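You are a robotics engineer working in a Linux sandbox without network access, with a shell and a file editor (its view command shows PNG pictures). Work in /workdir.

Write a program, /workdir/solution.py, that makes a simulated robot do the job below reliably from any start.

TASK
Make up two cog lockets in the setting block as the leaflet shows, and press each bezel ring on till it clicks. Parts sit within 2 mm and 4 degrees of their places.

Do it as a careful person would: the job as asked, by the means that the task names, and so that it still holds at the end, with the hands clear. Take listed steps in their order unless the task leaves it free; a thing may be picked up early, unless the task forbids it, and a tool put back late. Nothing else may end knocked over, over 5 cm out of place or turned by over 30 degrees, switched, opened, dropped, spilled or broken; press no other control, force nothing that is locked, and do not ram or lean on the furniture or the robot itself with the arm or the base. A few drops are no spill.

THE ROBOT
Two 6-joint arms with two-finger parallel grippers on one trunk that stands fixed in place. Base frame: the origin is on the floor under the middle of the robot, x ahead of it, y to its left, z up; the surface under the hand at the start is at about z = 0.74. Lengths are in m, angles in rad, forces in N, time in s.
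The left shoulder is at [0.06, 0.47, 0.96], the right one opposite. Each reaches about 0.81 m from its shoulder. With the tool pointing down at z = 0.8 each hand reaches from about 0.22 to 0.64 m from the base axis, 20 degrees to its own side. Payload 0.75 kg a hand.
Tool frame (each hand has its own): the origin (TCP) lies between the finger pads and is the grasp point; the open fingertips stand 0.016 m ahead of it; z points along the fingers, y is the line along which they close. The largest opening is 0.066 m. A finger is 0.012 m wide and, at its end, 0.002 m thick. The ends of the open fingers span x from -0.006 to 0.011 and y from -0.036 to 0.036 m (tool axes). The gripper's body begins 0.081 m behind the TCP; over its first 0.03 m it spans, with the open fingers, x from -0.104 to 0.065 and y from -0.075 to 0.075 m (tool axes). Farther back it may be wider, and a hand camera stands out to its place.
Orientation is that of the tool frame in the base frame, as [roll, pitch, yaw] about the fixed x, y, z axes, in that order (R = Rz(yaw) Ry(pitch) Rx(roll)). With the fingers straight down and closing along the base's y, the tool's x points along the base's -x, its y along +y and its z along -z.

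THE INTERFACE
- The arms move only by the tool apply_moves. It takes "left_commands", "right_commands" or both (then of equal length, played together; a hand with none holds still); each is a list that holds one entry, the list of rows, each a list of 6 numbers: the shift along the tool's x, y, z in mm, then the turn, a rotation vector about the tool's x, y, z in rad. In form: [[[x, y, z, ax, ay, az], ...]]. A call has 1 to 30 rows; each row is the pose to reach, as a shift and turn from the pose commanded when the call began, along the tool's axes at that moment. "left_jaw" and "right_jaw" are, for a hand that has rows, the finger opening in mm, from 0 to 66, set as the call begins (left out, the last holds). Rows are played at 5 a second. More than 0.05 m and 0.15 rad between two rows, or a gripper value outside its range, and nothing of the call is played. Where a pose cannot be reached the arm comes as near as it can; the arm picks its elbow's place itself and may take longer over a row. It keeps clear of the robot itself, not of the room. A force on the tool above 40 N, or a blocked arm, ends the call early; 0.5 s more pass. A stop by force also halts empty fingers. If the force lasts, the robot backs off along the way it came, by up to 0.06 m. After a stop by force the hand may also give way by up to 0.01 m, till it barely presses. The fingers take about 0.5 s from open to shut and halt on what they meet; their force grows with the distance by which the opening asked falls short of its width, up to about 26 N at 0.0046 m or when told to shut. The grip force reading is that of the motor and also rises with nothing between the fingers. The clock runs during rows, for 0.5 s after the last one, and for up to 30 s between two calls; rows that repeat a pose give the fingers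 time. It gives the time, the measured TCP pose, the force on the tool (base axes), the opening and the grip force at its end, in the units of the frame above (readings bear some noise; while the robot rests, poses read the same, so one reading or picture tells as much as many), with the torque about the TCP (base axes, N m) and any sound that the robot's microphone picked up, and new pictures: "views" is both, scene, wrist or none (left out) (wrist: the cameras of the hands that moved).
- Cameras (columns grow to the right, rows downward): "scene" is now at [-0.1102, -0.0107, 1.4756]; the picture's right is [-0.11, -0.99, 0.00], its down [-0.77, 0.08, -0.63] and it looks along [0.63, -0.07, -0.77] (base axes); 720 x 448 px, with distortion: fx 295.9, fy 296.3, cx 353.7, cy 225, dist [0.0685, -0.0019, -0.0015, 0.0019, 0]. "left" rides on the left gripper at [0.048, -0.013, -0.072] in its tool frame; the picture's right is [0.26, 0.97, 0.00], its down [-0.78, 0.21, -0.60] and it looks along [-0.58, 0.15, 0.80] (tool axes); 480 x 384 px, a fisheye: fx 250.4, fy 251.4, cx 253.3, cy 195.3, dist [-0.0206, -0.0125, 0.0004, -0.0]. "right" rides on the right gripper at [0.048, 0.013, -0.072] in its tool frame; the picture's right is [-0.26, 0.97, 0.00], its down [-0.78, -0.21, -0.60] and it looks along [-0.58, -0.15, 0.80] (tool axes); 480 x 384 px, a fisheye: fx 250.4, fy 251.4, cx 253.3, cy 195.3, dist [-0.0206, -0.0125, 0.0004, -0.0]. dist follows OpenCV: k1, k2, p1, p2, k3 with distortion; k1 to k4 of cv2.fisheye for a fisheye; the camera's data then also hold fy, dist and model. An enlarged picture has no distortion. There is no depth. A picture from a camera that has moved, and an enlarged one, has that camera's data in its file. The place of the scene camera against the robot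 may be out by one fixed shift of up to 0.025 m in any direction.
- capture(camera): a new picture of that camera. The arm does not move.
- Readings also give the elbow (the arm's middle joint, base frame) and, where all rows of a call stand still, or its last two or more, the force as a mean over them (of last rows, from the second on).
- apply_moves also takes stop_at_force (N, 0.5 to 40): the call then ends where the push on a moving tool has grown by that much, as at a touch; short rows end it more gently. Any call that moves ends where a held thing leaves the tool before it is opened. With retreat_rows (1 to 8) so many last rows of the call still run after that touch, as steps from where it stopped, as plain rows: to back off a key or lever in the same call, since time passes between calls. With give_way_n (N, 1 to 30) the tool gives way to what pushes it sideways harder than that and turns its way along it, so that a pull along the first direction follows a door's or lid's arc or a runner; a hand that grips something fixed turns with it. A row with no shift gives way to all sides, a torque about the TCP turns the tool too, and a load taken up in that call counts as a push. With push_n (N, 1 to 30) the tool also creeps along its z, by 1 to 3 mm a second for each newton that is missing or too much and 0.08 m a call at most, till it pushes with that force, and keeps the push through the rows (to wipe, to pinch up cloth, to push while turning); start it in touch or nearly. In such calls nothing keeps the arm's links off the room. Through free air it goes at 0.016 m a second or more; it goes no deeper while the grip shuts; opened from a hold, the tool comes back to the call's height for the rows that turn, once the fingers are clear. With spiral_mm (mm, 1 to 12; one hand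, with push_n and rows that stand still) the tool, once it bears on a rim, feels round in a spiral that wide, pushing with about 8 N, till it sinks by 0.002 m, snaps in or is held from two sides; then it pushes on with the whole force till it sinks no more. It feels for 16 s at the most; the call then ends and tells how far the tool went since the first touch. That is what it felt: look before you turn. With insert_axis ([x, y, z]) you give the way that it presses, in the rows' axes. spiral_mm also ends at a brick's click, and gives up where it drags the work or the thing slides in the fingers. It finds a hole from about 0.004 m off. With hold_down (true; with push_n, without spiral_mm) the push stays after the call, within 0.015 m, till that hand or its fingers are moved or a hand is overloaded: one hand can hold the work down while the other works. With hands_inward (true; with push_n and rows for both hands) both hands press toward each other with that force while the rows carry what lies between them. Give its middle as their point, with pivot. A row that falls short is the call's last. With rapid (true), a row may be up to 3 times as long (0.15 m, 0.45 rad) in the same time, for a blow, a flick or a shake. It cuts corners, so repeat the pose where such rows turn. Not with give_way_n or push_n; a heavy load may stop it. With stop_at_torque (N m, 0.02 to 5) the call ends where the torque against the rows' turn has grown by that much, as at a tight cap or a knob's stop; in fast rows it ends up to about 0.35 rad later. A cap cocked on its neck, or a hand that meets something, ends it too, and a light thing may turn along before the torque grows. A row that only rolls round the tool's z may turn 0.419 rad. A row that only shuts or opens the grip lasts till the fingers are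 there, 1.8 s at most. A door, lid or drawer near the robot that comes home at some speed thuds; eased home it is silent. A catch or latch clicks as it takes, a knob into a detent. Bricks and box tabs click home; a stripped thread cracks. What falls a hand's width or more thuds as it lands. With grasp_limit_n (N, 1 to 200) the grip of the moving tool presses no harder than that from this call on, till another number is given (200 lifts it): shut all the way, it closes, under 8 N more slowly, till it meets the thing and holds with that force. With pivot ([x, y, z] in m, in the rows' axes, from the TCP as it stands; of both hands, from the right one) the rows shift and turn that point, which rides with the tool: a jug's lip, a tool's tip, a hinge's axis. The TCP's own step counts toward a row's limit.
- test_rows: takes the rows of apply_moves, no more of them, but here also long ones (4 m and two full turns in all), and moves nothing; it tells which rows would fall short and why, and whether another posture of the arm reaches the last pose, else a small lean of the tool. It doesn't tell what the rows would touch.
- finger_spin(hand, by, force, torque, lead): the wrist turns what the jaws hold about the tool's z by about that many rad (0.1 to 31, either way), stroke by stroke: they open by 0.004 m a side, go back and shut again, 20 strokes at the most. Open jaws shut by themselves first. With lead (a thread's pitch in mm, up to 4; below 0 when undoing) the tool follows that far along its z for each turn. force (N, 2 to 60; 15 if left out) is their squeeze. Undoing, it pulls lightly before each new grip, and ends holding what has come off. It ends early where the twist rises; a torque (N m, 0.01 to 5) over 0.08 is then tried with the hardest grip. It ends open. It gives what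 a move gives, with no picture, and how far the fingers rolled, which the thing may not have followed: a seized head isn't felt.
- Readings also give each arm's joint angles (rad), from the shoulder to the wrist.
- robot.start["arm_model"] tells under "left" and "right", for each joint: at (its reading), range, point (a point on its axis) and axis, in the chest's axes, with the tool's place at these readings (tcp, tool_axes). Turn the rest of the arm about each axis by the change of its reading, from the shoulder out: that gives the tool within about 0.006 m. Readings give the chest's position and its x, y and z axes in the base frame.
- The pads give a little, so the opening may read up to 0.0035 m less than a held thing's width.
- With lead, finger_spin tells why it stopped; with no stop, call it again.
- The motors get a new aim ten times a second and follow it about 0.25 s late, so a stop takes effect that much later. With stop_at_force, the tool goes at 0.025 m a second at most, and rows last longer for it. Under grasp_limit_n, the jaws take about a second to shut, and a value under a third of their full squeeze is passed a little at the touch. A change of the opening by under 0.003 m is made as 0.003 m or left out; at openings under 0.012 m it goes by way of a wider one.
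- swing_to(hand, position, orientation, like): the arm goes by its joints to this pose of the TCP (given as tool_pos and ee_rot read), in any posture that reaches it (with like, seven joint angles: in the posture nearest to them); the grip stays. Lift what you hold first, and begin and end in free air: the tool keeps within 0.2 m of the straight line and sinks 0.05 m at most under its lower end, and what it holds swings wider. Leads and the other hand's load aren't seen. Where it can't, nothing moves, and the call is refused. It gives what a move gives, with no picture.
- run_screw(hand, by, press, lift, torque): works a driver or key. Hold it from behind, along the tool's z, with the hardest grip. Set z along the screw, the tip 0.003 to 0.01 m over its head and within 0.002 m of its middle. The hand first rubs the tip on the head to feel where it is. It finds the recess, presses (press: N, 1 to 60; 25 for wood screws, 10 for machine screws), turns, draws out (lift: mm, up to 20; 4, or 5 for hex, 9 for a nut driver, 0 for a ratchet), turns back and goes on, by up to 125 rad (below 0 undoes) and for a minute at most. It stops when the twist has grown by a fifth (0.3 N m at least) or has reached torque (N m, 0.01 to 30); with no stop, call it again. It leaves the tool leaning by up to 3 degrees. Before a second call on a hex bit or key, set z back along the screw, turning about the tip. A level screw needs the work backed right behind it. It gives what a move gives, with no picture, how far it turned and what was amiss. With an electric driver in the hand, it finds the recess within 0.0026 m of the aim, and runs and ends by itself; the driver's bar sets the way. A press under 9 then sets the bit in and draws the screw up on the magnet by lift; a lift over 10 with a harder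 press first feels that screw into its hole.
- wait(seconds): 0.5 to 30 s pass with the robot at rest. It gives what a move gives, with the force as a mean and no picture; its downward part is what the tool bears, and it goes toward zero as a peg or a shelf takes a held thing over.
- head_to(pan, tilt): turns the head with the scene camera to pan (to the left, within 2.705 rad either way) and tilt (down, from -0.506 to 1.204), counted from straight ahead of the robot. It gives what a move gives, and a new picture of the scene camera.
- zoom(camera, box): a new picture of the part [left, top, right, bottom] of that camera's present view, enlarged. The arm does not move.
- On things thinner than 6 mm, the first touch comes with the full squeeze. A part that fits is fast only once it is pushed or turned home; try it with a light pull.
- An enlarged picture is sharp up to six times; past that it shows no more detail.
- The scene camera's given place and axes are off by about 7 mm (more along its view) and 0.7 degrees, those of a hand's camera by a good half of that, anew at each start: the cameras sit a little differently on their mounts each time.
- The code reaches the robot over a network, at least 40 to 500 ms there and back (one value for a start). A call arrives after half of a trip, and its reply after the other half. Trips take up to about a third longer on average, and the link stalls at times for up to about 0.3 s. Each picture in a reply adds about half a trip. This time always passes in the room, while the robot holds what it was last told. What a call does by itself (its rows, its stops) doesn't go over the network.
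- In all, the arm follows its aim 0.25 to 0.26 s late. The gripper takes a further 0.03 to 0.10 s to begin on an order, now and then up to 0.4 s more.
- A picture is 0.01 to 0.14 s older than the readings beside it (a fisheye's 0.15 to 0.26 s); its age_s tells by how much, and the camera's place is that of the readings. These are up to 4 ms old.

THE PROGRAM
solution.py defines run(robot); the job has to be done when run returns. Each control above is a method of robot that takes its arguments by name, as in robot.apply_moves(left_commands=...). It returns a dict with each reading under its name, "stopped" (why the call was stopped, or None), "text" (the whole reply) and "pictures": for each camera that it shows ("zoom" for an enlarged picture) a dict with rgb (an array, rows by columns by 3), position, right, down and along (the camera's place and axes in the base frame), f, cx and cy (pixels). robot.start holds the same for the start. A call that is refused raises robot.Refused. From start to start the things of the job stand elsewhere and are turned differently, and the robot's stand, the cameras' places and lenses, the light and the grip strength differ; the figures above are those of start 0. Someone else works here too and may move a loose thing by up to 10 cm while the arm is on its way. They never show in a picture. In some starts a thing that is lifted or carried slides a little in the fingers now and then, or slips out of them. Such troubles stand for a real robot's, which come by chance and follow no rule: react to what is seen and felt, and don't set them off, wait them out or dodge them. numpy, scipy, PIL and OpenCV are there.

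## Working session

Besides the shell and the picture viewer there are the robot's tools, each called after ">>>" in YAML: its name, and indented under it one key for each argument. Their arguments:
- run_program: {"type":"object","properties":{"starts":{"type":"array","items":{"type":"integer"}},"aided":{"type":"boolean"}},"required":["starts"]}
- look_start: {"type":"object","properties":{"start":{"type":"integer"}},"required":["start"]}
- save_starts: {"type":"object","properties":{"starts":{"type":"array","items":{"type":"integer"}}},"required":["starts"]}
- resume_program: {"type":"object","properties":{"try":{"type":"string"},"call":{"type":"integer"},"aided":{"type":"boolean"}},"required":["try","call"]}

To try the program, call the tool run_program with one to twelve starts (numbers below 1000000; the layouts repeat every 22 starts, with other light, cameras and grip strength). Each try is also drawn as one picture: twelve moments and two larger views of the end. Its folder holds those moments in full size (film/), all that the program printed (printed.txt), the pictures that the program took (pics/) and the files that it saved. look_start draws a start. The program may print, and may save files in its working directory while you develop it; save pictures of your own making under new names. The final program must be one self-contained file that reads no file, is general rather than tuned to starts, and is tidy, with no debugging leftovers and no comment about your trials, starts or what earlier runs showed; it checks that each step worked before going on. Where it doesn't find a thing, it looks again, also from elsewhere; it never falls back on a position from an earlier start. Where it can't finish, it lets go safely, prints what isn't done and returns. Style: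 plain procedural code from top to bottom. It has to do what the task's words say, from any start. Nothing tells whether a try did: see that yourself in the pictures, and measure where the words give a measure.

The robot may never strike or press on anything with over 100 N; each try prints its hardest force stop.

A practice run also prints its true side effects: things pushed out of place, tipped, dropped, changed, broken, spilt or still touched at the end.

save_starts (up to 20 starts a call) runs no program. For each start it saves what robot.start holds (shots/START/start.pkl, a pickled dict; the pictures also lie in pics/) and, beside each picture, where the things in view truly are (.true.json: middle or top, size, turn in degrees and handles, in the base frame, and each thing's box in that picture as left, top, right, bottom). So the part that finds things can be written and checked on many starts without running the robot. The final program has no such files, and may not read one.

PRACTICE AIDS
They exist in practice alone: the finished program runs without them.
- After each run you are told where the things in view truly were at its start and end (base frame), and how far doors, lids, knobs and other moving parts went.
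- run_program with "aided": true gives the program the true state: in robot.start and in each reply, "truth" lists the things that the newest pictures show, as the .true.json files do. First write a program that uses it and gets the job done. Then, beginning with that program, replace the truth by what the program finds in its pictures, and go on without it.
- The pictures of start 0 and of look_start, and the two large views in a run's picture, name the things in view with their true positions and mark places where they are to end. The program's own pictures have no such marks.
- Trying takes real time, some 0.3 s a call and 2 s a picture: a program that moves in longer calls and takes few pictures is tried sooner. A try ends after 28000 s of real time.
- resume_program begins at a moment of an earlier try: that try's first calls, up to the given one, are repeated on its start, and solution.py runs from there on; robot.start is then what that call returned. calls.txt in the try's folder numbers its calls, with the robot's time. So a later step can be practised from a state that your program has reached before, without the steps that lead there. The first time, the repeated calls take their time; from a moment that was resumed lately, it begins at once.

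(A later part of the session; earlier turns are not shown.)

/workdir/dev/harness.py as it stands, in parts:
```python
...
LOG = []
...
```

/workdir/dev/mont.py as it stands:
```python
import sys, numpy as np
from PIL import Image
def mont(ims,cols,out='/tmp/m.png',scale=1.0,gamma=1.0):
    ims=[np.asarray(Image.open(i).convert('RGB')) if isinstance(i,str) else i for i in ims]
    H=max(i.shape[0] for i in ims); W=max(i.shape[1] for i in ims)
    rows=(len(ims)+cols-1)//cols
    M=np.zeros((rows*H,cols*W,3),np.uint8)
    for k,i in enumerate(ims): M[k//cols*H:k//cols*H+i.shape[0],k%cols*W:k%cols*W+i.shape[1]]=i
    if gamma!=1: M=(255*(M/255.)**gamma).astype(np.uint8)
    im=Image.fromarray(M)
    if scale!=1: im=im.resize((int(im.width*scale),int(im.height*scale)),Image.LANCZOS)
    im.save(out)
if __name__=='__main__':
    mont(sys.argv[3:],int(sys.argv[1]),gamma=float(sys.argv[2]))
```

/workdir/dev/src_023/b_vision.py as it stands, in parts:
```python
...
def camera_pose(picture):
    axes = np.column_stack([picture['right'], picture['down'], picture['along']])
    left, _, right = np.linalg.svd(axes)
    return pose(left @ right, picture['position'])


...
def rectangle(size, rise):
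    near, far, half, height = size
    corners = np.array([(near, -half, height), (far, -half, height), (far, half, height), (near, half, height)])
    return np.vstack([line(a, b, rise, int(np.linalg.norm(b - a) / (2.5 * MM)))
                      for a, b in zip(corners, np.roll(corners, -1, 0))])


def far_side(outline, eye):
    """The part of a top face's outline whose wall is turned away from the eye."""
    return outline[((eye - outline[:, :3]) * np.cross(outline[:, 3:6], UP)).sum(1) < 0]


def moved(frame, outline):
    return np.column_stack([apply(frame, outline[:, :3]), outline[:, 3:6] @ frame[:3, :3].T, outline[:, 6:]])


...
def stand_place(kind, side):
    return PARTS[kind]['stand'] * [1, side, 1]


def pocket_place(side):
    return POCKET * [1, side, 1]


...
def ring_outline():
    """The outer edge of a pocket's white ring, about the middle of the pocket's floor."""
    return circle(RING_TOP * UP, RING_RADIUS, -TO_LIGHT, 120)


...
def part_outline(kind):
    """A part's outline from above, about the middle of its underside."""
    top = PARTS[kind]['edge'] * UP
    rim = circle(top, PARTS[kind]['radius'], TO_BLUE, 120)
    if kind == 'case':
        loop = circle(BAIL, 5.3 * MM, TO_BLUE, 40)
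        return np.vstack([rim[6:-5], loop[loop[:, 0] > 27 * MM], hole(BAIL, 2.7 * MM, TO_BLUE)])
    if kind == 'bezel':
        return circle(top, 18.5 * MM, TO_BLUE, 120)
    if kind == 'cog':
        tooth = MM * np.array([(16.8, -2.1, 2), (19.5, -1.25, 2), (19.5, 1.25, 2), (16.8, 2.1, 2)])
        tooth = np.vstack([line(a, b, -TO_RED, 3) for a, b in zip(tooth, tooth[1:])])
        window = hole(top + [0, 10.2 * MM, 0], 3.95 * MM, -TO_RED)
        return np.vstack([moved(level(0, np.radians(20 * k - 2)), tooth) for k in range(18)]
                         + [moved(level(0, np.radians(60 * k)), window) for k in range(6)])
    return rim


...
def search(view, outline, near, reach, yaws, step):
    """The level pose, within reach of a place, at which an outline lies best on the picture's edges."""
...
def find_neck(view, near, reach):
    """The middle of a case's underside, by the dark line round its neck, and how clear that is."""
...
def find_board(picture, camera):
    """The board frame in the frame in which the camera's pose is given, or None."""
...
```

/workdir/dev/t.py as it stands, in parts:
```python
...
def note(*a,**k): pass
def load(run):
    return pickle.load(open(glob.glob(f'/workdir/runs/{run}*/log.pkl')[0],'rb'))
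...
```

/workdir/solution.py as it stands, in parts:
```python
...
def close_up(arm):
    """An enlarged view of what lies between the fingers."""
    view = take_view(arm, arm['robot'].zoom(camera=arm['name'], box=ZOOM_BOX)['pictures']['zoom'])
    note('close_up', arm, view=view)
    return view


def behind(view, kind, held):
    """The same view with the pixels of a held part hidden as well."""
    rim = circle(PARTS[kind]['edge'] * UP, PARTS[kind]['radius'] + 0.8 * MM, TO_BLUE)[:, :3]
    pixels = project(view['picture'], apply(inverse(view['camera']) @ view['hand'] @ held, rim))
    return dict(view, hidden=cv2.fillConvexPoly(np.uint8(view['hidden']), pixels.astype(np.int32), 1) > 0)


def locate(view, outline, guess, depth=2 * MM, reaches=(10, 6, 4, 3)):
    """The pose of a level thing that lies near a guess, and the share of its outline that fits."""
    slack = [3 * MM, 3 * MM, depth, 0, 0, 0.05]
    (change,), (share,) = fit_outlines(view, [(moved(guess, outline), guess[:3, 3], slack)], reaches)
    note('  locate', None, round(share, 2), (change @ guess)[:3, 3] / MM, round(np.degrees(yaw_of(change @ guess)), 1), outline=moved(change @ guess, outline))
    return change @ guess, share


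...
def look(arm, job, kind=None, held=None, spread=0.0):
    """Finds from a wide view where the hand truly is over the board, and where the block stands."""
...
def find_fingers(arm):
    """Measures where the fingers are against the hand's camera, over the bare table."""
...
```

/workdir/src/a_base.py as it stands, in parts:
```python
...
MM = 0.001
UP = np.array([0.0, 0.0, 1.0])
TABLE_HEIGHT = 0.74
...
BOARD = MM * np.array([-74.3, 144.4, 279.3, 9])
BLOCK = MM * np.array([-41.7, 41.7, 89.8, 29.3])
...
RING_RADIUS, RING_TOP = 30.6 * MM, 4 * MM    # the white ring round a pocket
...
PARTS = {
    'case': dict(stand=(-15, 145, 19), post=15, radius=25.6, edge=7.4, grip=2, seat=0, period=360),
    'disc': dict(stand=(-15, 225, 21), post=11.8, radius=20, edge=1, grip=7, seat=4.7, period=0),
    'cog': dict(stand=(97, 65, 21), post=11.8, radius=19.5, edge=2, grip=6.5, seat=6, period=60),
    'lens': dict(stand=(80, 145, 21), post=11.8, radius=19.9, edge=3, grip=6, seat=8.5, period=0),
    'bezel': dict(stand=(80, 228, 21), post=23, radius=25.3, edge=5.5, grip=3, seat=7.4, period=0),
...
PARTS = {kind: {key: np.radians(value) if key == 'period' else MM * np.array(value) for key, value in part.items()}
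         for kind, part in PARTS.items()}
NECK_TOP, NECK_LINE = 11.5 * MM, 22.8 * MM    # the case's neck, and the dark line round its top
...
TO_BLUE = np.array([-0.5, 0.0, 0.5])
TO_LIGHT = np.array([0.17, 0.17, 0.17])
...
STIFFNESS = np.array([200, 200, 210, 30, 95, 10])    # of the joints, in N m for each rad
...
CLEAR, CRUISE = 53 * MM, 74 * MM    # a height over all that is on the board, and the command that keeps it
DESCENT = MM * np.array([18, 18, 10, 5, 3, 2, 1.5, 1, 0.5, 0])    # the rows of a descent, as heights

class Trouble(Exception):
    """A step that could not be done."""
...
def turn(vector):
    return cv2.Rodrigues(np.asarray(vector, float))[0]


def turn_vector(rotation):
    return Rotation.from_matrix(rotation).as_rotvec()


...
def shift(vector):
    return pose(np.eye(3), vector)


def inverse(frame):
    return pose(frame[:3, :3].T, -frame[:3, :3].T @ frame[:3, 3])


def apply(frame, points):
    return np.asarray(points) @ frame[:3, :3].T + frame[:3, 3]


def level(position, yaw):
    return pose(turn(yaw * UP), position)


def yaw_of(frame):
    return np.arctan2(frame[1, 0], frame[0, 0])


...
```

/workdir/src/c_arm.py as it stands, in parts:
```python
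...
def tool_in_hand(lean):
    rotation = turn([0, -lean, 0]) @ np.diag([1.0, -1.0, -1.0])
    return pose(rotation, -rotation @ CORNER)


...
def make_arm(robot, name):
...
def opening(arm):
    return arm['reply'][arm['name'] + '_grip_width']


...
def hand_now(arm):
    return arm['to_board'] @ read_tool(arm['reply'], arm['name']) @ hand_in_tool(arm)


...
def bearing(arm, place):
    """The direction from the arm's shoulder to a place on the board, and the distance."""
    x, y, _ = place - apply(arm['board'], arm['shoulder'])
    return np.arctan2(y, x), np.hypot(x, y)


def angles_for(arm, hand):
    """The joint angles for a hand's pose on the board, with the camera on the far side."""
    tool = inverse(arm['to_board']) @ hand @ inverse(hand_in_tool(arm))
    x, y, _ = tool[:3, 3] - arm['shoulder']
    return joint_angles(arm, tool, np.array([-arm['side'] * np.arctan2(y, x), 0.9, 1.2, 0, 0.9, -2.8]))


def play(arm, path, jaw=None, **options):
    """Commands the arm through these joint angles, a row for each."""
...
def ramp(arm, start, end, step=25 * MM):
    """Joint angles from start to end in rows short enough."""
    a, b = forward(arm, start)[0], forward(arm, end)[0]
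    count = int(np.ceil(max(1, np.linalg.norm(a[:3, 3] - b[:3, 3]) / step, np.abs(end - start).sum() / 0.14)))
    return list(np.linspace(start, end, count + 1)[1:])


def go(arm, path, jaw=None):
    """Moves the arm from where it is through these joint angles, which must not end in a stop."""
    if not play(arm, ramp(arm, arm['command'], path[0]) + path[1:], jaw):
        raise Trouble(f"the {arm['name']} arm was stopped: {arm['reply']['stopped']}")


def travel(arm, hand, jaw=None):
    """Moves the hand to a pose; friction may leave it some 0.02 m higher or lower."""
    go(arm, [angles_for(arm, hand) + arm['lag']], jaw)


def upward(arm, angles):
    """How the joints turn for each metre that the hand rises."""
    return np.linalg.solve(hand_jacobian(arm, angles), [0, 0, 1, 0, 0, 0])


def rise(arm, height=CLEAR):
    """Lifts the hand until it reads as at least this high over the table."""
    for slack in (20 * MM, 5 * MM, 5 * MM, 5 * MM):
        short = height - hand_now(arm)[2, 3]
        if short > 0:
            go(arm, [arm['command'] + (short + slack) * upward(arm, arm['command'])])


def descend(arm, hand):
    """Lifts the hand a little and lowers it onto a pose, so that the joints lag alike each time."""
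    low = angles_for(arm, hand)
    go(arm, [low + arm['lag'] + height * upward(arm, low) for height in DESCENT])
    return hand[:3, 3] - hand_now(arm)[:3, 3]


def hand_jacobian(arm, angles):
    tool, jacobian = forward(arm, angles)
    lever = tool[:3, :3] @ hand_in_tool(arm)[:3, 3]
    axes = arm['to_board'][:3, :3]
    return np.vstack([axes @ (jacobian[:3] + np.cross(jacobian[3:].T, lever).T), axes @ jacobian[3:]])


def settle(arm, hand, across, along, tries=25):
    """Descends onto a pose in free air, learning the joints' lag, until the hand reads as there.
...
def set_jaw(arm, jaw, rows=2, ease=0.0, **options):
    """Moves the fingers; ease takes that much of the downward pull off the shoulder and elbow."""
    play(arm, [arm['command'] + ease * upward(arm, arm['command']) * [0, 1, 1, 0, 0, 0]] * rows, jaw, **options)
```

View /tmp/m.png

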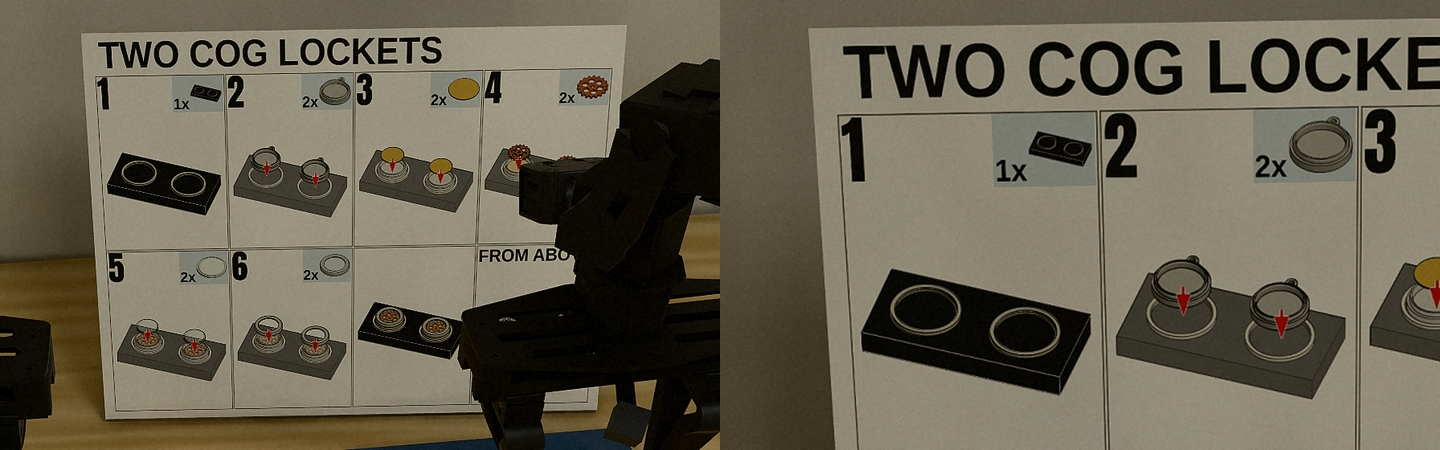

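View /tmp/m1.png

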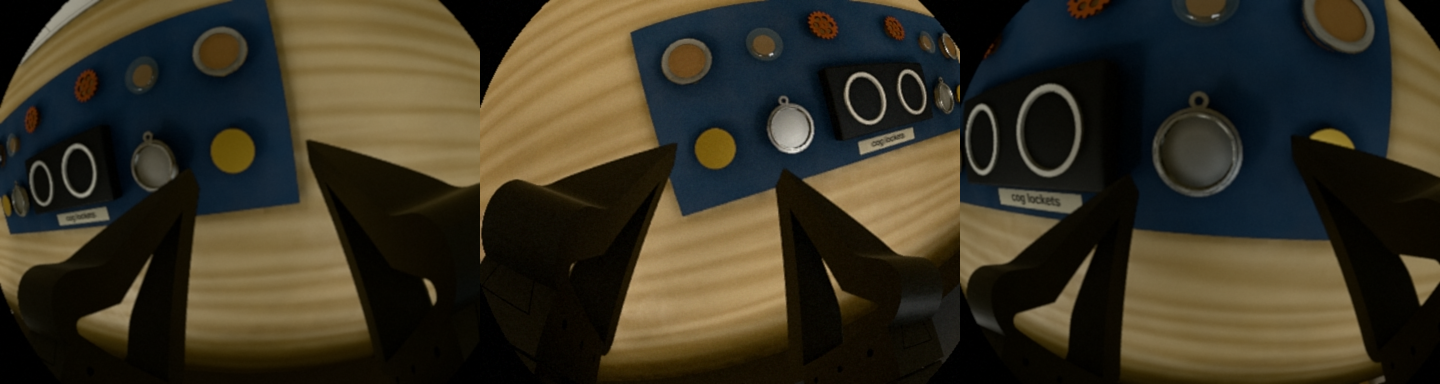

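```bash
cd /workdir; python3 dev/t34.py 024; python3 - <<'E'
exec(open('/workdir/dev/t.py').read())
L=load('024_start27')
print(L[0][1]['arm_model']['left']['range']); print(L[0][1].keys())
print([t for t in L[0][1]['truth'] if t['name'] in('blue job board','setting block','locket leaflet')])
for run in sorted(glob.glob('/workdir/runs/02[0-4]*')):
    L=pickle.load(open(run+'/log.pkl','rb'))
    for i,e in enumerate(L):
        if e[0]=='call' and e[3].get('stopped'): print(run[-11:],i,e[3]['time_s'],e[3]['stopped'][:120])
E
```

```text
start22 -1 | case (seen 0.6, true 1) carR:1 lerc:0 berP:-1 | cog (seen 0.3, true 1) corR:1 lerc:0 berP:-1
start22  1 | case (seen 0.1, true 0) carR:0 belP:-2 | cog (seen 0.1, true 1) corR:1 belP:-1
start23 -1 | case (seen -0.2, true 0) carR:0 | cog (seen 0.5, true 1) corR:1 berP:0
start23  1 | case (seen -0.1, true 0) carR:0 lelc:1 lelc:2 | cog (seen 0.2, true 1) corR:1 lelc:2 lelc:3
start24 -1 | case (seen 0.0, true 0) carR:0 lerc:1 | cog (seen -0.2, true 1) corR:1
start24  1 | case (seen -0.2, true 0) carR:0 corc:-1 belP:-2 | cog (seen 0.2, true 1) corR:2 lelc:1 lelc:2 lelc:1
start25 -1 | case (seen 0.1, true 0) carR:0 berP:1 | cog (seen 0.1, true 1) corR:1
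start25  1 | case (seen -0.1, true 0) carR:0 belP:-1 belP:0 | cog (seen 0.3, true 1) corR:1 lelc:0
start26 -1 | case (seen 0.1, true 0) carR:0 berP:1 | cog (seen -0.3, true 0) corR:0 berP:1
start26  1 | case (seen -0.0, true 0) carR:0 belP:-1 | cog (seen 0.3, true 1) corR:1 lelc:0
start27 -1 | case (seen 0.2, true 0) carR:0 berf:1 | cog (seen 0.1, true 0) corR:0 berf:1
start27  1 | case | cog (seen -0.1, true 0) corR:0 belP:1
start28 -1 | case (seen 0.1, true 0) carR:0 berP:1 | cog (seen -0.0, true 1) corR:1 berP:2
start28  1 | case (seen -0.1, true 0) calR:0 dilc:-1 lelc:-2 lelc:-1 lelc:-3 lelc:-2 belc:-3 belP:-1 | cog (seen -0.1, true 1) colR:1 lelc:0 lelc:-1 belP:1
start29 -1 | case (seen -0.1, true 0) carR:0 dirc:1 berP:3 | cog (seen 0.1, true 0) corR:0 lerc:1 berP:2
start29  1 | case (seen 0.0, true 0) carR:0 dilc:1 corc:0 lelc:1 lelc:2 lelc:3 belP:4 | cog (seen 0.2, true 1) corR:-1 lelc:0 lelc:1 lelc:2 belP:3
start30 -1 | case (seen 0.3, true 0) carR:0 dirc:-1 berc:0 berP:-2 | cog (seen 0.4, true 1) corR:1 berc:2 berP:-1
start30  1 | case (seen 0.1, true 0) calR:0 lelc:1 lelc:0 | cog (seen -0.3, true 1) colR:1 belP:0
start31 -1 | case (seen -0.1, true 0) carR:0 | cog (seen -0.0, true 0) corR:0
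start31  1 | case (seen 0.1, true 0) carR:0 dilR:4 belP:5 | cog (seen -0.0, true 1) corR:1 belP:2
start32 -1 | case (seen -0.1, true 0) carR:0 berP:1 berP:0 berP:-1 | cog (seen -0.2, true 1) corR:1 berP:0
start32  1 | case (seen 0.3, true 0) carR:0 corc:-1 lelc:0 lelc:1 belP:2 | cog (seen 0.4, true 1) corR:1 lelc:2 belP:3 belP:4
start33 -1 | case (seen 0.2, true 0) carR:0 berP:1 | cog (seen -0.2, true 1) corR:1 berP:2
start33  1 | case (seen -0.2, true 0) calR:0 lelc:1 | cog (seen 0.3, true 1) colR:1 lelc:2
[[-3.05433, 3.05433], [-1.81514, 1.22173], [0.0, 0.0], [0.03491, 3.10669], [-3.05433, 3.05433], [-1.8326, 2.19911], [-3.05433, 3.05433]]
dict_keys(['stopped', 'text', 'time_s', 'left_tool_pos', 'left_ee_rot', 'left_contact_force', 'left_moment', 'left_grip_width', 'left_gripper_force', 'left_joint angles', 'left_elbow', 'right_tool_pos', 'right_ee_rot', 'right_contact_force', 'right_moment', 'right_grip_width', 'right_gripper_force', 'right_joint angles', 'right_elbow', 'chest position', 'chest axes', 'head pan, tilt', 'truth', 'pictures', 'arm_model'])
[]
/023_start3 588 514.5 stopped in row 12 (left hand): the held thing left the tool; the commanded pose is now the measured one
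024_start23 526 431.9 stopped in row 5 (right hand): the held thing left the tool; the commanded pose is now the measured one
024_start27 104 103.6 stopped in row 3 (right hand): the held thing left the tool; the commanded pose is now the measured one
```

```bash
cd /workdir; cp -r src dev/src_024; python3 - <<'E'
import re
def sub(f,a,b):
    s=open(f).read(); assert s.count(a)==1,(f,a,s.count(a)); open(f,'w').write(s.replace(a,b))
sub('src/b_vision.py','np.radians(20 * k - 2)','np.radians(20 * k - 3)')
sub('src/a_base.py',"DESCENT = MM * np.array([18, 18, 10, 5, 3, 2, 1.5, 1, 0.5, 0])    # the rows of a descent, as heights",
"LIFT = np.array([0, -0.034, -0.024, 0, 0, 0])    # takes up the friction of shoulder and elbow, so that no lift begins with a dip\nDESCENT = MM * np.array([8, 5, 3, 2, 1.5, 1, 0.5, 0])    # the last rows of a descent, as heights")
sub('src/c_arm.py',"""    for slack in (20 * MM, 5 * MM, 5 * MM, 5 * MM):
        short = height - hand_now(arm)[2, 3]
        if short > 0:
            go(arm, [arm['command'] + (short + slack) * upward(arm, arm['command'])])
""","""    for lead in (1, 0, 0, 0):
        short, start = height - hand_now(arm)[2, 3], arm['command'] + lead * LIFT
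        if short > 0:
            go(arm, [start] + ramp(arm, start, start + (short + 8 * MM) * upward(arm, start)))
""")
sub('src/c_arm.py',"""    low = angles_for(arm, hand)
    go(arm, [low + arm['lag'] + height * upward(arm, low) for height in DESCENT])
""","""    low = angles_for(arm, hand) + arm['lag']
    up = upward(arm, low - arm['lag'])
    go(arm, [low + LIFT, low + LIFT + 7 * MM * up] + [low + height * up for height in DESCENT])
""")
E
cat > dev/y3.py <<'E'
# ---------------------------------------------------------------- room

def height_at(job, points, margin, without):
    """The height of what is known to lie within a margin of these points, leaving out one part."""
    heights = np.zeros(len(points))
    for frame, (near, far, half, top) in ((np.eye(4), BOARD), (job['block'], BLOCK)):
        x, y, _ = apply(inverse(frame), points).T
        heights[(x > near - margin) & (x < far + margin) & (np.abs(y) < half + margin)] = top
    rounds = []
    for side in (1, -1):
        pocket = apply(job['block'], pocket_place(side))
        rounds.append((pocket + RING_TOP * UP, RING_RADIUS))
        for kind, part in PARTS.items():
            rounds.append((stand_place(kind, side), part['post']))
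            if (kind, side) in job['done']:
                rounds.append((pocket + (part['seat'] + part['edge']) * UP, part['radius']))
                rounds.append((pocket + NECK_TOP * UP, NECK_LINE))
            elif (kind, side) not in job['taken'] | {without}:
                rounds.append((stand_place(kind, side) + part['edge'] * UP, part['radius']))
    for top, radius in rounds:
        heights = np.maximum(heights, top[2] * (np.hypot(*(points - top)[:, :2].T) < radius + margin))
    return heights


def lowest(job, hand, lean, openings, margin, without):
    """The height under which the hand would meet something, with its fingers at these openings."""
    finger = MM * np.array([(-0.8, 0, 16), (8.7, 2, 16), (-4, 6, 6), (11, 6, 6), (-8, 10, -4), (13, 10, -4), (-15, 20, -24)])
    body = [(x, y, -81 * MM) for x in MM * np.array([-104, -75]) for y in MM * np.arange(-75, 76, 15)]
    points = [(finger + [0, width / 2, 0]) * [1, side, 1] for width in openings for side in (1, -1)]
    points = apply(hand @ tool_in_hand(lean), np.vstack(points + [body]))
    return hand[2, 3] + np.max(height_at(job, points, margin, without) - points[:, 2])


# ---------------------------------------------------------------- the job

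def hand_for(place, held, heading):
    """The hand's pose that puts a point, given in the hand's frame, at a place."""
    return level(place - turn(heading * UP) @ held, heading)


def heading_at(arm, place):
    """The heading that suits the wrist at a place."""
    return bearing(arm, place)[0] + arm['side'] * 0.2


def park(arm):
    """Raises the hand and puts it aside, ahead of its shoulder."""
    aside = apply(arm['board'], arm['shoulder'] * [1, 1, 0] + [0.42, -arm['side'] * 0.04, TABLE_HEIGHT + 0.17])
    rise(arm, 80 * MM)
    travel(arm, level(aside, heading_at(arm, aside)))
    arm['parked'] = True


def awkwardness(arm, lean, places, headings):
    """How near an arm comes to a straight elbow or wrist, at which it moves less steadily."""
    try:
        angles = np.array([angles_for(dict(arm, lean=lean), hand) for hand in map(level, places, headings)])
    except Trouble:
        return np.inf
    return max(0, 1.2 - angles[:, 2].min()) + 0.4 * max(0, np.abs(angles[:, 3]).max() - 0.6) + 0.4 * lean


def choose_arm(arms, places, twist=None, hindrance=lambda lean, heading: 0):
    """The arm and the headings that best reach these places; the other arm is put aside.

    With a twist, the second heading is that far from the first.
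    """
    choices = []
    for arm in arms:
        for more in np.arange(0, 1.7, 0.2):
            headings = np.array([heading_at(arm, place) for place in places])
            headings[0] += arm['side'] * more
            if twist is not None:
                headings = arm['side'] * max(arm['side'] * (headings - [0, twist])) + np.array([0, twist])
            for lean in np.arange(0.35, 0.64, 0.04):
                cost = awkwardness(arm, lean, places, headings) + 0.3 * more + hindrance(lean, headings[0])
                choices.append((cost, arm, lean, headings))
    cost, arm, lean, headings = min(choices, key=lambda choice: choice[0])
    note('choose', arm, round(cost, 2), round(lean, 2), headings, headings[0] - heading_at(arm, places[0]))
    if cost == np.inf:
        raise Trouble('neither arm reaches the place')
    for other in arms:
        rise(other)
        if other is not arm and not other['parked']:
            park(other)
    arm['parked'], arm['lean'] = False, lean
    return arm, headings


def hover(arm, job, base, hand, jaw=None, kind=None, held=None):
    """Brings the hand to a pose given in the frame of the board or the block, looking on the way."""
    goal = job[base] @ hand
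    travel(arm, shift((max(CRUISE, goal[2, 3]) - goal[2, 3]) * UP) @ goal, jaw)
    look(arm, job, kind, held)
    settle(arm, job[base] @ hand, 2.5 * MM, 2.5 * MM)
    look(arm, job, kind, held)


def find_part(view, kind, near, reach, step=0.5 * MM):
    period, outline = PARTS[kind]['period'], part_outline(kind)
    guess, score = search(view, outline, near, reach, np.arange(-period / 2, period / 2 + 0.01, 0.06), step)
    note('  search', None, round(score, 2), guess[:3, 3] / MM)
    return locate(view, outline, guess, depth=1 * MM)


def let_go(arm):
    """Opens the fingers at the start of a slow lift, while friction still holds the joints."""
    play(arm, [arm['command'] - [0, 0.045, 0.012, 0, 0, 0]], 66 * MM, stop_at_force=40)


def fetch(arms, job, kind, side, lying):
    """Picks a part up, and tells by which arm, how it lies in the hand and the heading for its seat."""
    part, outline, place = PARTS[kind], part_outline(kind), lying[:3, 3]
    grip, width = np.array([1 * MM, 0, part['grip']]), 2 * part['radius']
    openings = width + MM * np.array([0, 6, 13])
    twist = None
    if part['period']:
        twist = (yaw_of(job['block']) - yaw_of(lying) + part['period'] / 2) % part['period'] - part['period'] / 2
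        twist = np.clip(twist, -1.3, 1.3)

    def hindrance(lean, heading):
        hand = hand_for(place, grip, heading)
        bail = kind == 'case' and abs(np.sin(heading - yaw_of(lying))) > 0.85
        return bail + max(0, lowest(job, hand, lean, openings, 2 * MM, (kind, side)) - hand[2, 3]) / (5 * MM)

    arm, headings = choose_arm(arms, [place, apply(job['block'], pocket_place(side)) + 15 * MM * UP], twist, hindrance)
    hand = shift(22 * MM * UP) @ hand_for(place, grip, headings[0])
    hand[2, 3] = max(hand[2, 3], lowest(job, hand, arm['lean'], openings, 8 * MM, (kind, side)) + 10 * MM)
    hover(arm, job, 'board', hand, jaw=openings[-1])
    loose = (kind, side) in job['taken']
    if loose:
        close_up(arm); found = true_pose(kind, side); note('loose', arm, found[:3, 3] / MM, truth=found)
    else:
        found, share = find_part(close_up(arm), kind, place, 15 * MM)
        if share < 0.6:
            raise Trouble(f'the {kind} was not found')
    job['taken'].add((kind, side))
    hand = hand_for(found[:3, 3], grip, headings[0])
    hand[2, 3] = max(hand[2, 3], lowest(job, hand, arm['lean'], openings, 1 * MM, None) + 2 * MM)
    settle(arm, hand, 1.2 * MM, 1.2 * MM)
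    if found[2, 3] + part['edge'] - hand[2, 3] < 3.5 * MM:
        go(arm, [arm['command'] - depth * MM * upward(arm, arm['command']) for depth in range(1, 6)])
        note('touch', arm, hand[2, 3] / MM, hand_now(arm)[:3, 3] / MM, np.degrees(turn_vector(hand[:3, :3].T @ hand_now(arm)[:3, :3])))
        set_jaw(arm, 0, 6, grasp_limit_n=6)
    else:
        set_jaw(arm, 0, 6, ease=6 * MM, grasp_limit_n=6)
    view = close_up(arm)
    centred = apply(view['hand'], apply(inverse(view['hand']), found[:3, 3]) * [1, 0, 1])
    found, share = locate(view, outline, level(centred, yaw_of(found)))
    held = inverse(view['hand']) @ found
    note('lifted', arm, held[:3, 3] / MM, round(np.degrees(yaw_of(held) + headings[0]), 1), round(share, 2), round(opening(arm) / MM, 1), truth=true_pose(kind, side))
    if not loose and share < 0.6 or opening(arm) < width - 4 * MM:
        raise Trouble(f'the {kind} is not in the hand')
    rise(arm)
    return arm, held, headings[1]


def find_pocket(view, job, side):
    eye = apply(inverse(job['block']), view['camera'][:3, 3])
    edges = moved(shift(-pocket_place(side)), far_side(rectangle(BLOCK, TO_BLUE + TO_LIGHT), eye))
    pocket, share = locate(view, np.vstack([ring_outline(), edges]), job['block'] @ shift(pocket_place(side)), reaches=(14, 8, 6, 4, 3))
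    if share < 0.4:
        raise Trouble('the pocket was not recognised')
    return pocket


def put(arm, job, kind, side, held, heading):
    """Holds a part just over its seat and lets it go."""
    part = PARTS[kind]
    rim = RING_TOP if kind == 'case' else NECK_TOP

    def above(seat, height):
        turned = heading
        if part['period']:
            turned += np.clip((yaw_of(job['block']) - yaw_of(held) - heading + part['period'] / 2) % part['period'] - part['period'] / 2, -0.25, 0.25)
        return hand_for(seat + (rim + 3.5 * MM + max(0, held[2, 3]) + height) * UP, held[:3, 3], turned)

    first = above(apply(job['block'], pocket_place(side)), 6 * MM)
    mishap(arm, job, kind, side, 'way', first)
    hover(arm, job, 'block', inverse(job['block']) @ first, None, kind, held)
    mishap(arm, job, kind, side, 'hover', first)
    for across in np.linspace(0.5, 0.9, 9) * MM:
        view = close_up(arm)
        if kind in ('disc', 'cog', 'bezel'):
            found, share = locate(view, part_outline(kind), view['hand'] @ held, reaches=(14, 8, 6, 4, 3))
            note('  held', arm, ((inverse(view['hand']) @ found) - held)[:3, 3] / MM, round(share, 2))
            if share > 0.6:
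                held = inverse(view['hand']) @ found
        seat = find_pocket(behind(view, kind, held), job, side)[:3, 3] + job['necks'][side]
        miss = above(seat, 0)[:3, 3] - view['hand'][:3, 3]
        miss[:2] = seat[:2] - (view['hand'] @ held)[:2, 3]
        note('over', arm, -miss / MM, round(np.degrees(yaw_of(view['hand'] @ held) - yaw_of(job['block'])), 1), held=held)
        if np.hypot(*miss[:2]) < across and abs(miss[2]) < 2 * MM:
            break
        settle(arm, above(seat, 0), across - 0.05 * MM, 1.6 * MM)
    let_go(arm)


def inspect(arm, job, kind, side):
    view = close_up(arm)
    pocket = find_pocket(view, job, side)
    neck, clear = find_neck(view, pocket[:3, 3], 2.5 * MM)
    if clear > 0.5 and kind != 'bezel':
        job['necks'][side] = neck - pocket[:3, 3]
    lying = true_pose(kind, side)
    note('inspect', arm, kind, side, round(clear, 2), job['necks'][side] / MM, truth(arm, kind, side), pocket=pocket, neck=job['necks'][side], truth=lying, block=job['block'])
    return lying


def over_seat(arms, job, side, height, hindrance=lambda lean, heading: 0):
    """Brings an open hand over a pocket, and tells by which arm, its heading and where the case's middle is."""
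    arm, (heading,) = choose_arm(arms, [apply(job['block'], pocket_place(side))], None, hindrance)
    hover(arm, job, 'block', level(pocket_place(side) + height * UP, heading - yaw_of(job['block'])), jaw=66 * MM)
    return arm, heading, find_pocket(close_up(arm), job, side)[:3, 3] + job['necks'][side]


def nudge(arms, job, kind, side, way):
    """Closes the fingers just over the neck, so that a part that leans on it slides in."""
    arm, heading, seat = over_seat(arms, job, side, 25 * MM, lambda lean, heading: 2 * max(0.4, abs(np.cos(heading - np.arctan2(way[1], way[0])))))
    for height in NECK_TOP + MM * np.array([0.6, 1.1, 1.6]):
        settle(arm, level(seat + height * UP, heading), 1 * MM, 0.4 * MM)
        set_jaw(arm, 2 * PARTS[kind]['radius'] - 2 * MM, 6, ease=6 * MM, grasp_limit_n=3)
        width = opening(arm)
        note('nudged', arm, (hand_now(arm)[:3, 3] - seat) / MM, round(width / MM, 1), round(np.degrees(heading - np.arctan2(way[1], way[0]))))
        let_go(arm)
        if width < 2 * NECK_LINE - 3 * MM:
            break
    return arm


def twist(arms, job, side, angle):
    """Turns a case in its pocket, by the last joint alone."""
    arm, heading, seat = over_seat(arms, job, side, 25 * MM)
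    settle(arm, level(seat + 9.4 * MM * UP, heading), 0.8 * MM, 0.8 * MM)
    set_jaw(arm, 0, 6, ease=6 * MM, grasp_limit_n=6)
    goal = yaw_of(hand_now(arm)) + np.clip(angle, -0.2, 0.2)
    for _ in range(12):
        short = goal - yaw_of(hand_now(arm))
        note('  twist', arm, round(np.degrees(short), 1), (hand_now(arm)[:3, 3] - seat) / MM, round(opening(arm) / MM, 1))
        if short * np.sign(angle) < 0.004:
            break
        rate = hand_jacobian(arm, arm['command'])[5, 5]
        go(arm, [arm['command'] + [0, 0, 0, 0, 0, short / rate]])
    let_go(arm)
    return arm


def press(arms, job, side):
    """Presses a bezel straight down with both fingertips until it clicks."""
    arm, heading, seat = over_seat(arms, job, side, 25 * MM)
    set_jaw(arm, 42 * MM, grasp_limit_n=200)
    settle(arm, level(seat + 19.5 * MM * UP, heading), 0.8 * MM, 1.2 * MM)
    jacobian = hand_jacobian(arm, arm['command'])
    path = [arm['command'], arm['command'] - (hand_now(arm)[2, 3] - seat[2] - 14 * MM) * upward(arm, arm['command'])]
    play(arm, ramp(arm, *path, 1.5 * MM) + [path[-1]] * 3)
    for force in (10, 15, 20, 24, 28, 32, 35, 35):
        felt = arm['to_board'][:3, :3] @ arm['reply'][arm['name'] + '_mean force']
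        note('push', arm, force, felt, (hand_now(arm)[:3, 3] - seat) / MM, arm['reply'].get('heard'))
        if arm['reply'].get('heard'):
            break
        path.append(path[-1] + jacobian[:3].T @ ((felt - force * UP) * [0.25, 0.25, 0.9]) / STIFFNESS)
        if not play(arm, ramp(arm, *path[-2:], 2 * MM) + [path[-1]] * 3):
            note('push stopped', arm, arm['reply']['stopped'], arm['reply'].get('heard'))
            path = [arm['command']]
            break
    play(arm, path[::-1])
    rise(arm)
    set_jaw(arm, 66 * MM)
    close_up(arm)
    note('pressed', arm, truth(arm, 'bezel', side), truth(arm, 'case', side), truth(arm, 'cog', side))


def seek(arms, job, kind, side):
    arm, _, _ = over_seat(arms, job, side, 25 * MM)
    inspect(arm, job, kind, side)
    for x, y in ((0.01, 0.08), (0.01, 0.2)):
        place = np.array([x, side * y, 0.11])
        arm, (heading,) = choose_arm(arms, [place])
        rise(arm, 80 * MM)
        travel(arm, level(place, heading), jaw=66 * MM)
        view = look(arm, job)
        note('survey', arm, kind, side, truth(arm, kind, side), view=view, truth=true_pose(kind, side), job=dict(job, taken=set(job['taken']), done=set(job['done'])))
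    return true_pose(kind, side)


def fit_part(arms, job, kind, side):
    lying = level(stand_place(kind, side), 0)
    for attempt in range(6):
        try:
            if lying is None:
                lying = seek(arms, job, kind, side)
            tr = truth(None, kind, side)
            off = lying[:3, 3] - apply(job['block'], pocket_place(side))
            flat = np.hypot(*off[:2]) < 2.3 * MM and tr[3] < 2 and off[2] < PARTS[kind]['seat'] + 2.7 * MM
            if tr[3] > 60:
                note('FLIPPED', None, tr); return
            if flat and (kind != 'case' or abs(tr[2]) < 3):
                note('SEATED', None, kind, side, attempt, tr)
                return
            if flat and abs(tr[2]) < 20:
                arm = twist(arms, job, side, -np.radians(tr[2]))
            elif kind in ('disc', 'cog', 'lens') and np.hypot(*off[:2]) < 10 * MM:
                arm = nudge(arms, job, kind, side, off)
            else:
                arm, held, heading = fetch(arms, job, kind, side, lying)
                put(arm, job, kind, side, held, heading)
            lying = inspect(arm, job, kind, side)
        except Trouble as trouble:
            note('TROUBLE', None, str(trouble)[:90])
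            for arm in arms:
                if not arm['parked']:
                    set_jaw(arm, 66 * MM)
                    rise(arm)
            lying = None
    note('FAILED', None, kind, side, truth(None, kind, side))


def run(robot):
    arms = [make_arm(robot, name) for name in ('right', 'left')]
    scene = robot.start['pictures']['scene']
    board = find_board(scene, camera_pose(scene))
    job = dict(taken=set(), done=set(), board=np.eye(4), block=np.eye(4), necks={1: np.zeros(3), -1: np.zeros(3)})
    for arm in arms:
        arm['board'] = arm['to_board'] = inverse(board)
        find_fingers(arm)
        arm['lean'] = 0.45
        place = np.array([-0.03, arm['side'] * 0.24, 0.16])
        travel(arm, level(place, heading_at(arm, place)))
        look(arm, job, spread=0.06)
        arm['board'] = arm['to_board']
        arm['parked'] = False
    for kind in PARTS:
        for side in (-1, 1):
            note('PART', None, kind, side, arms[0]['reply']['time_s'])
            fit_part(arms, job, kind, side)
            job['done'].add((kind, side))
            if kind == 'bezel':
                press(arms, job, side)
                for _ in range(2):
                    yaw = truth(None, 'case', side)[2]
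                    if 1 < abs(yaw) < 20:
                        inspect(twist(arms, job, side, -np.radians(yaw)), job, 'case', side)
    for arm in arms:
        park(arm)
E
cat > dev/aids.py <<'E'


# ---- development aids
WORDS = {'case': 'locket case', 'disc': 'brass disc', 'cog': 'copper cog', 'lens': 'domed lens', 'bezel': 'bezel ring'}
def truths():
    return [LOG[0][1].get('truth') or []] + [e[3]['truth'] for e in LOG if e[0] == 'call' and e[3].get('truth')]
def true_frame(name):
    B = [t for tt in truths() for t in tt if t['name'] == name][-1]
    return level(np.array([*B['centre'][:2], 0.74]), np.radians(B['yaw'] + 90)) @ shift([-0.035 * (name != 'setting block'), 0, 0])
def true_thing(kind, side):
    F = inverse(true_frame('setting block'))
    for T in truths()[::-1]:
        C = [t for t in T if WORDS[kind] in t['name'] and apply(F, t['centre'])[1] * side > -0.035]
        if C: return max(C, key=lambda t: apply(F, t['centre'])[1] * side)
def true_pose(kind, side, frame='blue job board'):
    if not truths()[-1]: return None
    t = true_thing(kind, side)
    half = dict(case=5.75, disc=0.5, cog=1, lens=3.5, bezel=2.75)[kind] * MM
    return inverse(true_frame(frame)) @ level(np.array(t['centre']), np.radians(t['yaw'] + 90)) @ shift([-4.4 * MM * (kind == 'case'), 0, -half])
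def truth(arm, kind, side):
    P = true_pose(kind, side, 'setting block')
    return P is not None and (kind, np.round((P[:3, 3] - pocket_place(side)) / MM, 1).tolist(), round(np.degrees(yaw_of(P))), true_thing(kind, side)['tilt'])
DROPS = {}
def mishap(arm, job, kind, side, stage, goal):
    """Practice only: opens the fingers on the way, to try the recovery."""
    first = (kind, side) not in DROPS
    if first:
        rng = np.random.default_rng(int(abs(LOG[0][1]['left_tool_pos'][0]) * 1e4) + int(arm['reply']['time_s'] * 10))
        DROPS[kind, side] = [rng.choice(['way', 'hover', 'none'], p=DROP_ODDS), max(0, rng.uniform(-0.15, 1)), rng]
    plan, fraction, rng = DROPS[kind, side]
    if plan != stage: return
    DROPS[kind, side][0] = 'none'
    if stage == 'way':
        end = angles_for(arm, shift((CRUISE - goal[2, 3]) * UP) @ goal) + arm['lag']
        go(arm, [arm['command'] + fraction * (end - arm['command'])])
    else:
        angle = rng.uniform(0, 7)
        settle(arm, shift(fraction * 5 * MM * np.array([np.cos(angle), np.sin(angle), 0]) - 4 * MM * UP) @ goal, 1.5 * MM, 1.5 * MM)
    play(arm, [arm['command']] * 3, 66 * MM)
    note('DROP', arm, kind, side, stage, round(fraction, 2), hand_now(arm)[:3, 3] / MM)
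    raise Trouble('dropped for practice')
E
cat > dev/build.sh <<'E'
#!/bin/sh
# usage: build.sh TASKFILE [odds of practice drops]
cd /workdir; (cat src/[a-y]_*.py ${1:-src/z_run.py} dev/aids.py; echo "DROP_ODDS = ${2:-[0, 0, 1]}"; cat dev/harness.py) > solution.py; python3 -c "import ast;ast.parse(open('/workdir/solution.py').read())"
E
sh dev/build.sh dev/y3.py "[0.5,0.5,0]"; python3 - <<'E'
exec(open('/workdir/dev/t.py').read())
L=load('024_start27')
print([(i,t) for i,e in enumerate(L) if e[0]=='call' for t in e[3].get('truth') or [] if t['name'] in('blue job board','setting block')][:2])
print(L[0][1]['truth'][0], [t['name'] for t in L[0][1]['truth']])
E
```

```text
[(1, {'name': 'setting block', 'centre': [0.482, -0.1, 0.762], 'size': [0.18, 0.084, 0.026], 'yaw': -90.0, 'tilt': 0, 'foot_top_z': [0.749, 0.774]}), (1, {'name': 'blue job board', 'centre': [0.517, -0.1, 0.752], 'size': [0.56, 0.22, 0.025], 'yaw': -90.0, 'tilt': 0, 'foot_top_z': [0.74, 0.765]})]
{'name': 'locket case', 'centre': [0.471, 0.045, 0.765], 'size': [0.051, 0.06, 0.012], 'yaw': -90.0, 'tilt': 0, 'foot_top_z': [0.759, 0.77]} ['locket case', 'finished brass disc', 'copper cog', 'domed lens', 'locket case', 'finished brass disc', 'copper cog', 'domed lens', 'bezel ring', 'bezel ring', 'teal mailer left inner wall', 'teal mailer left wall top', 'pendant box', 'teal mailer left outer wall', 'teal mailer left back ear', 'teal mailer left front ear']
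```

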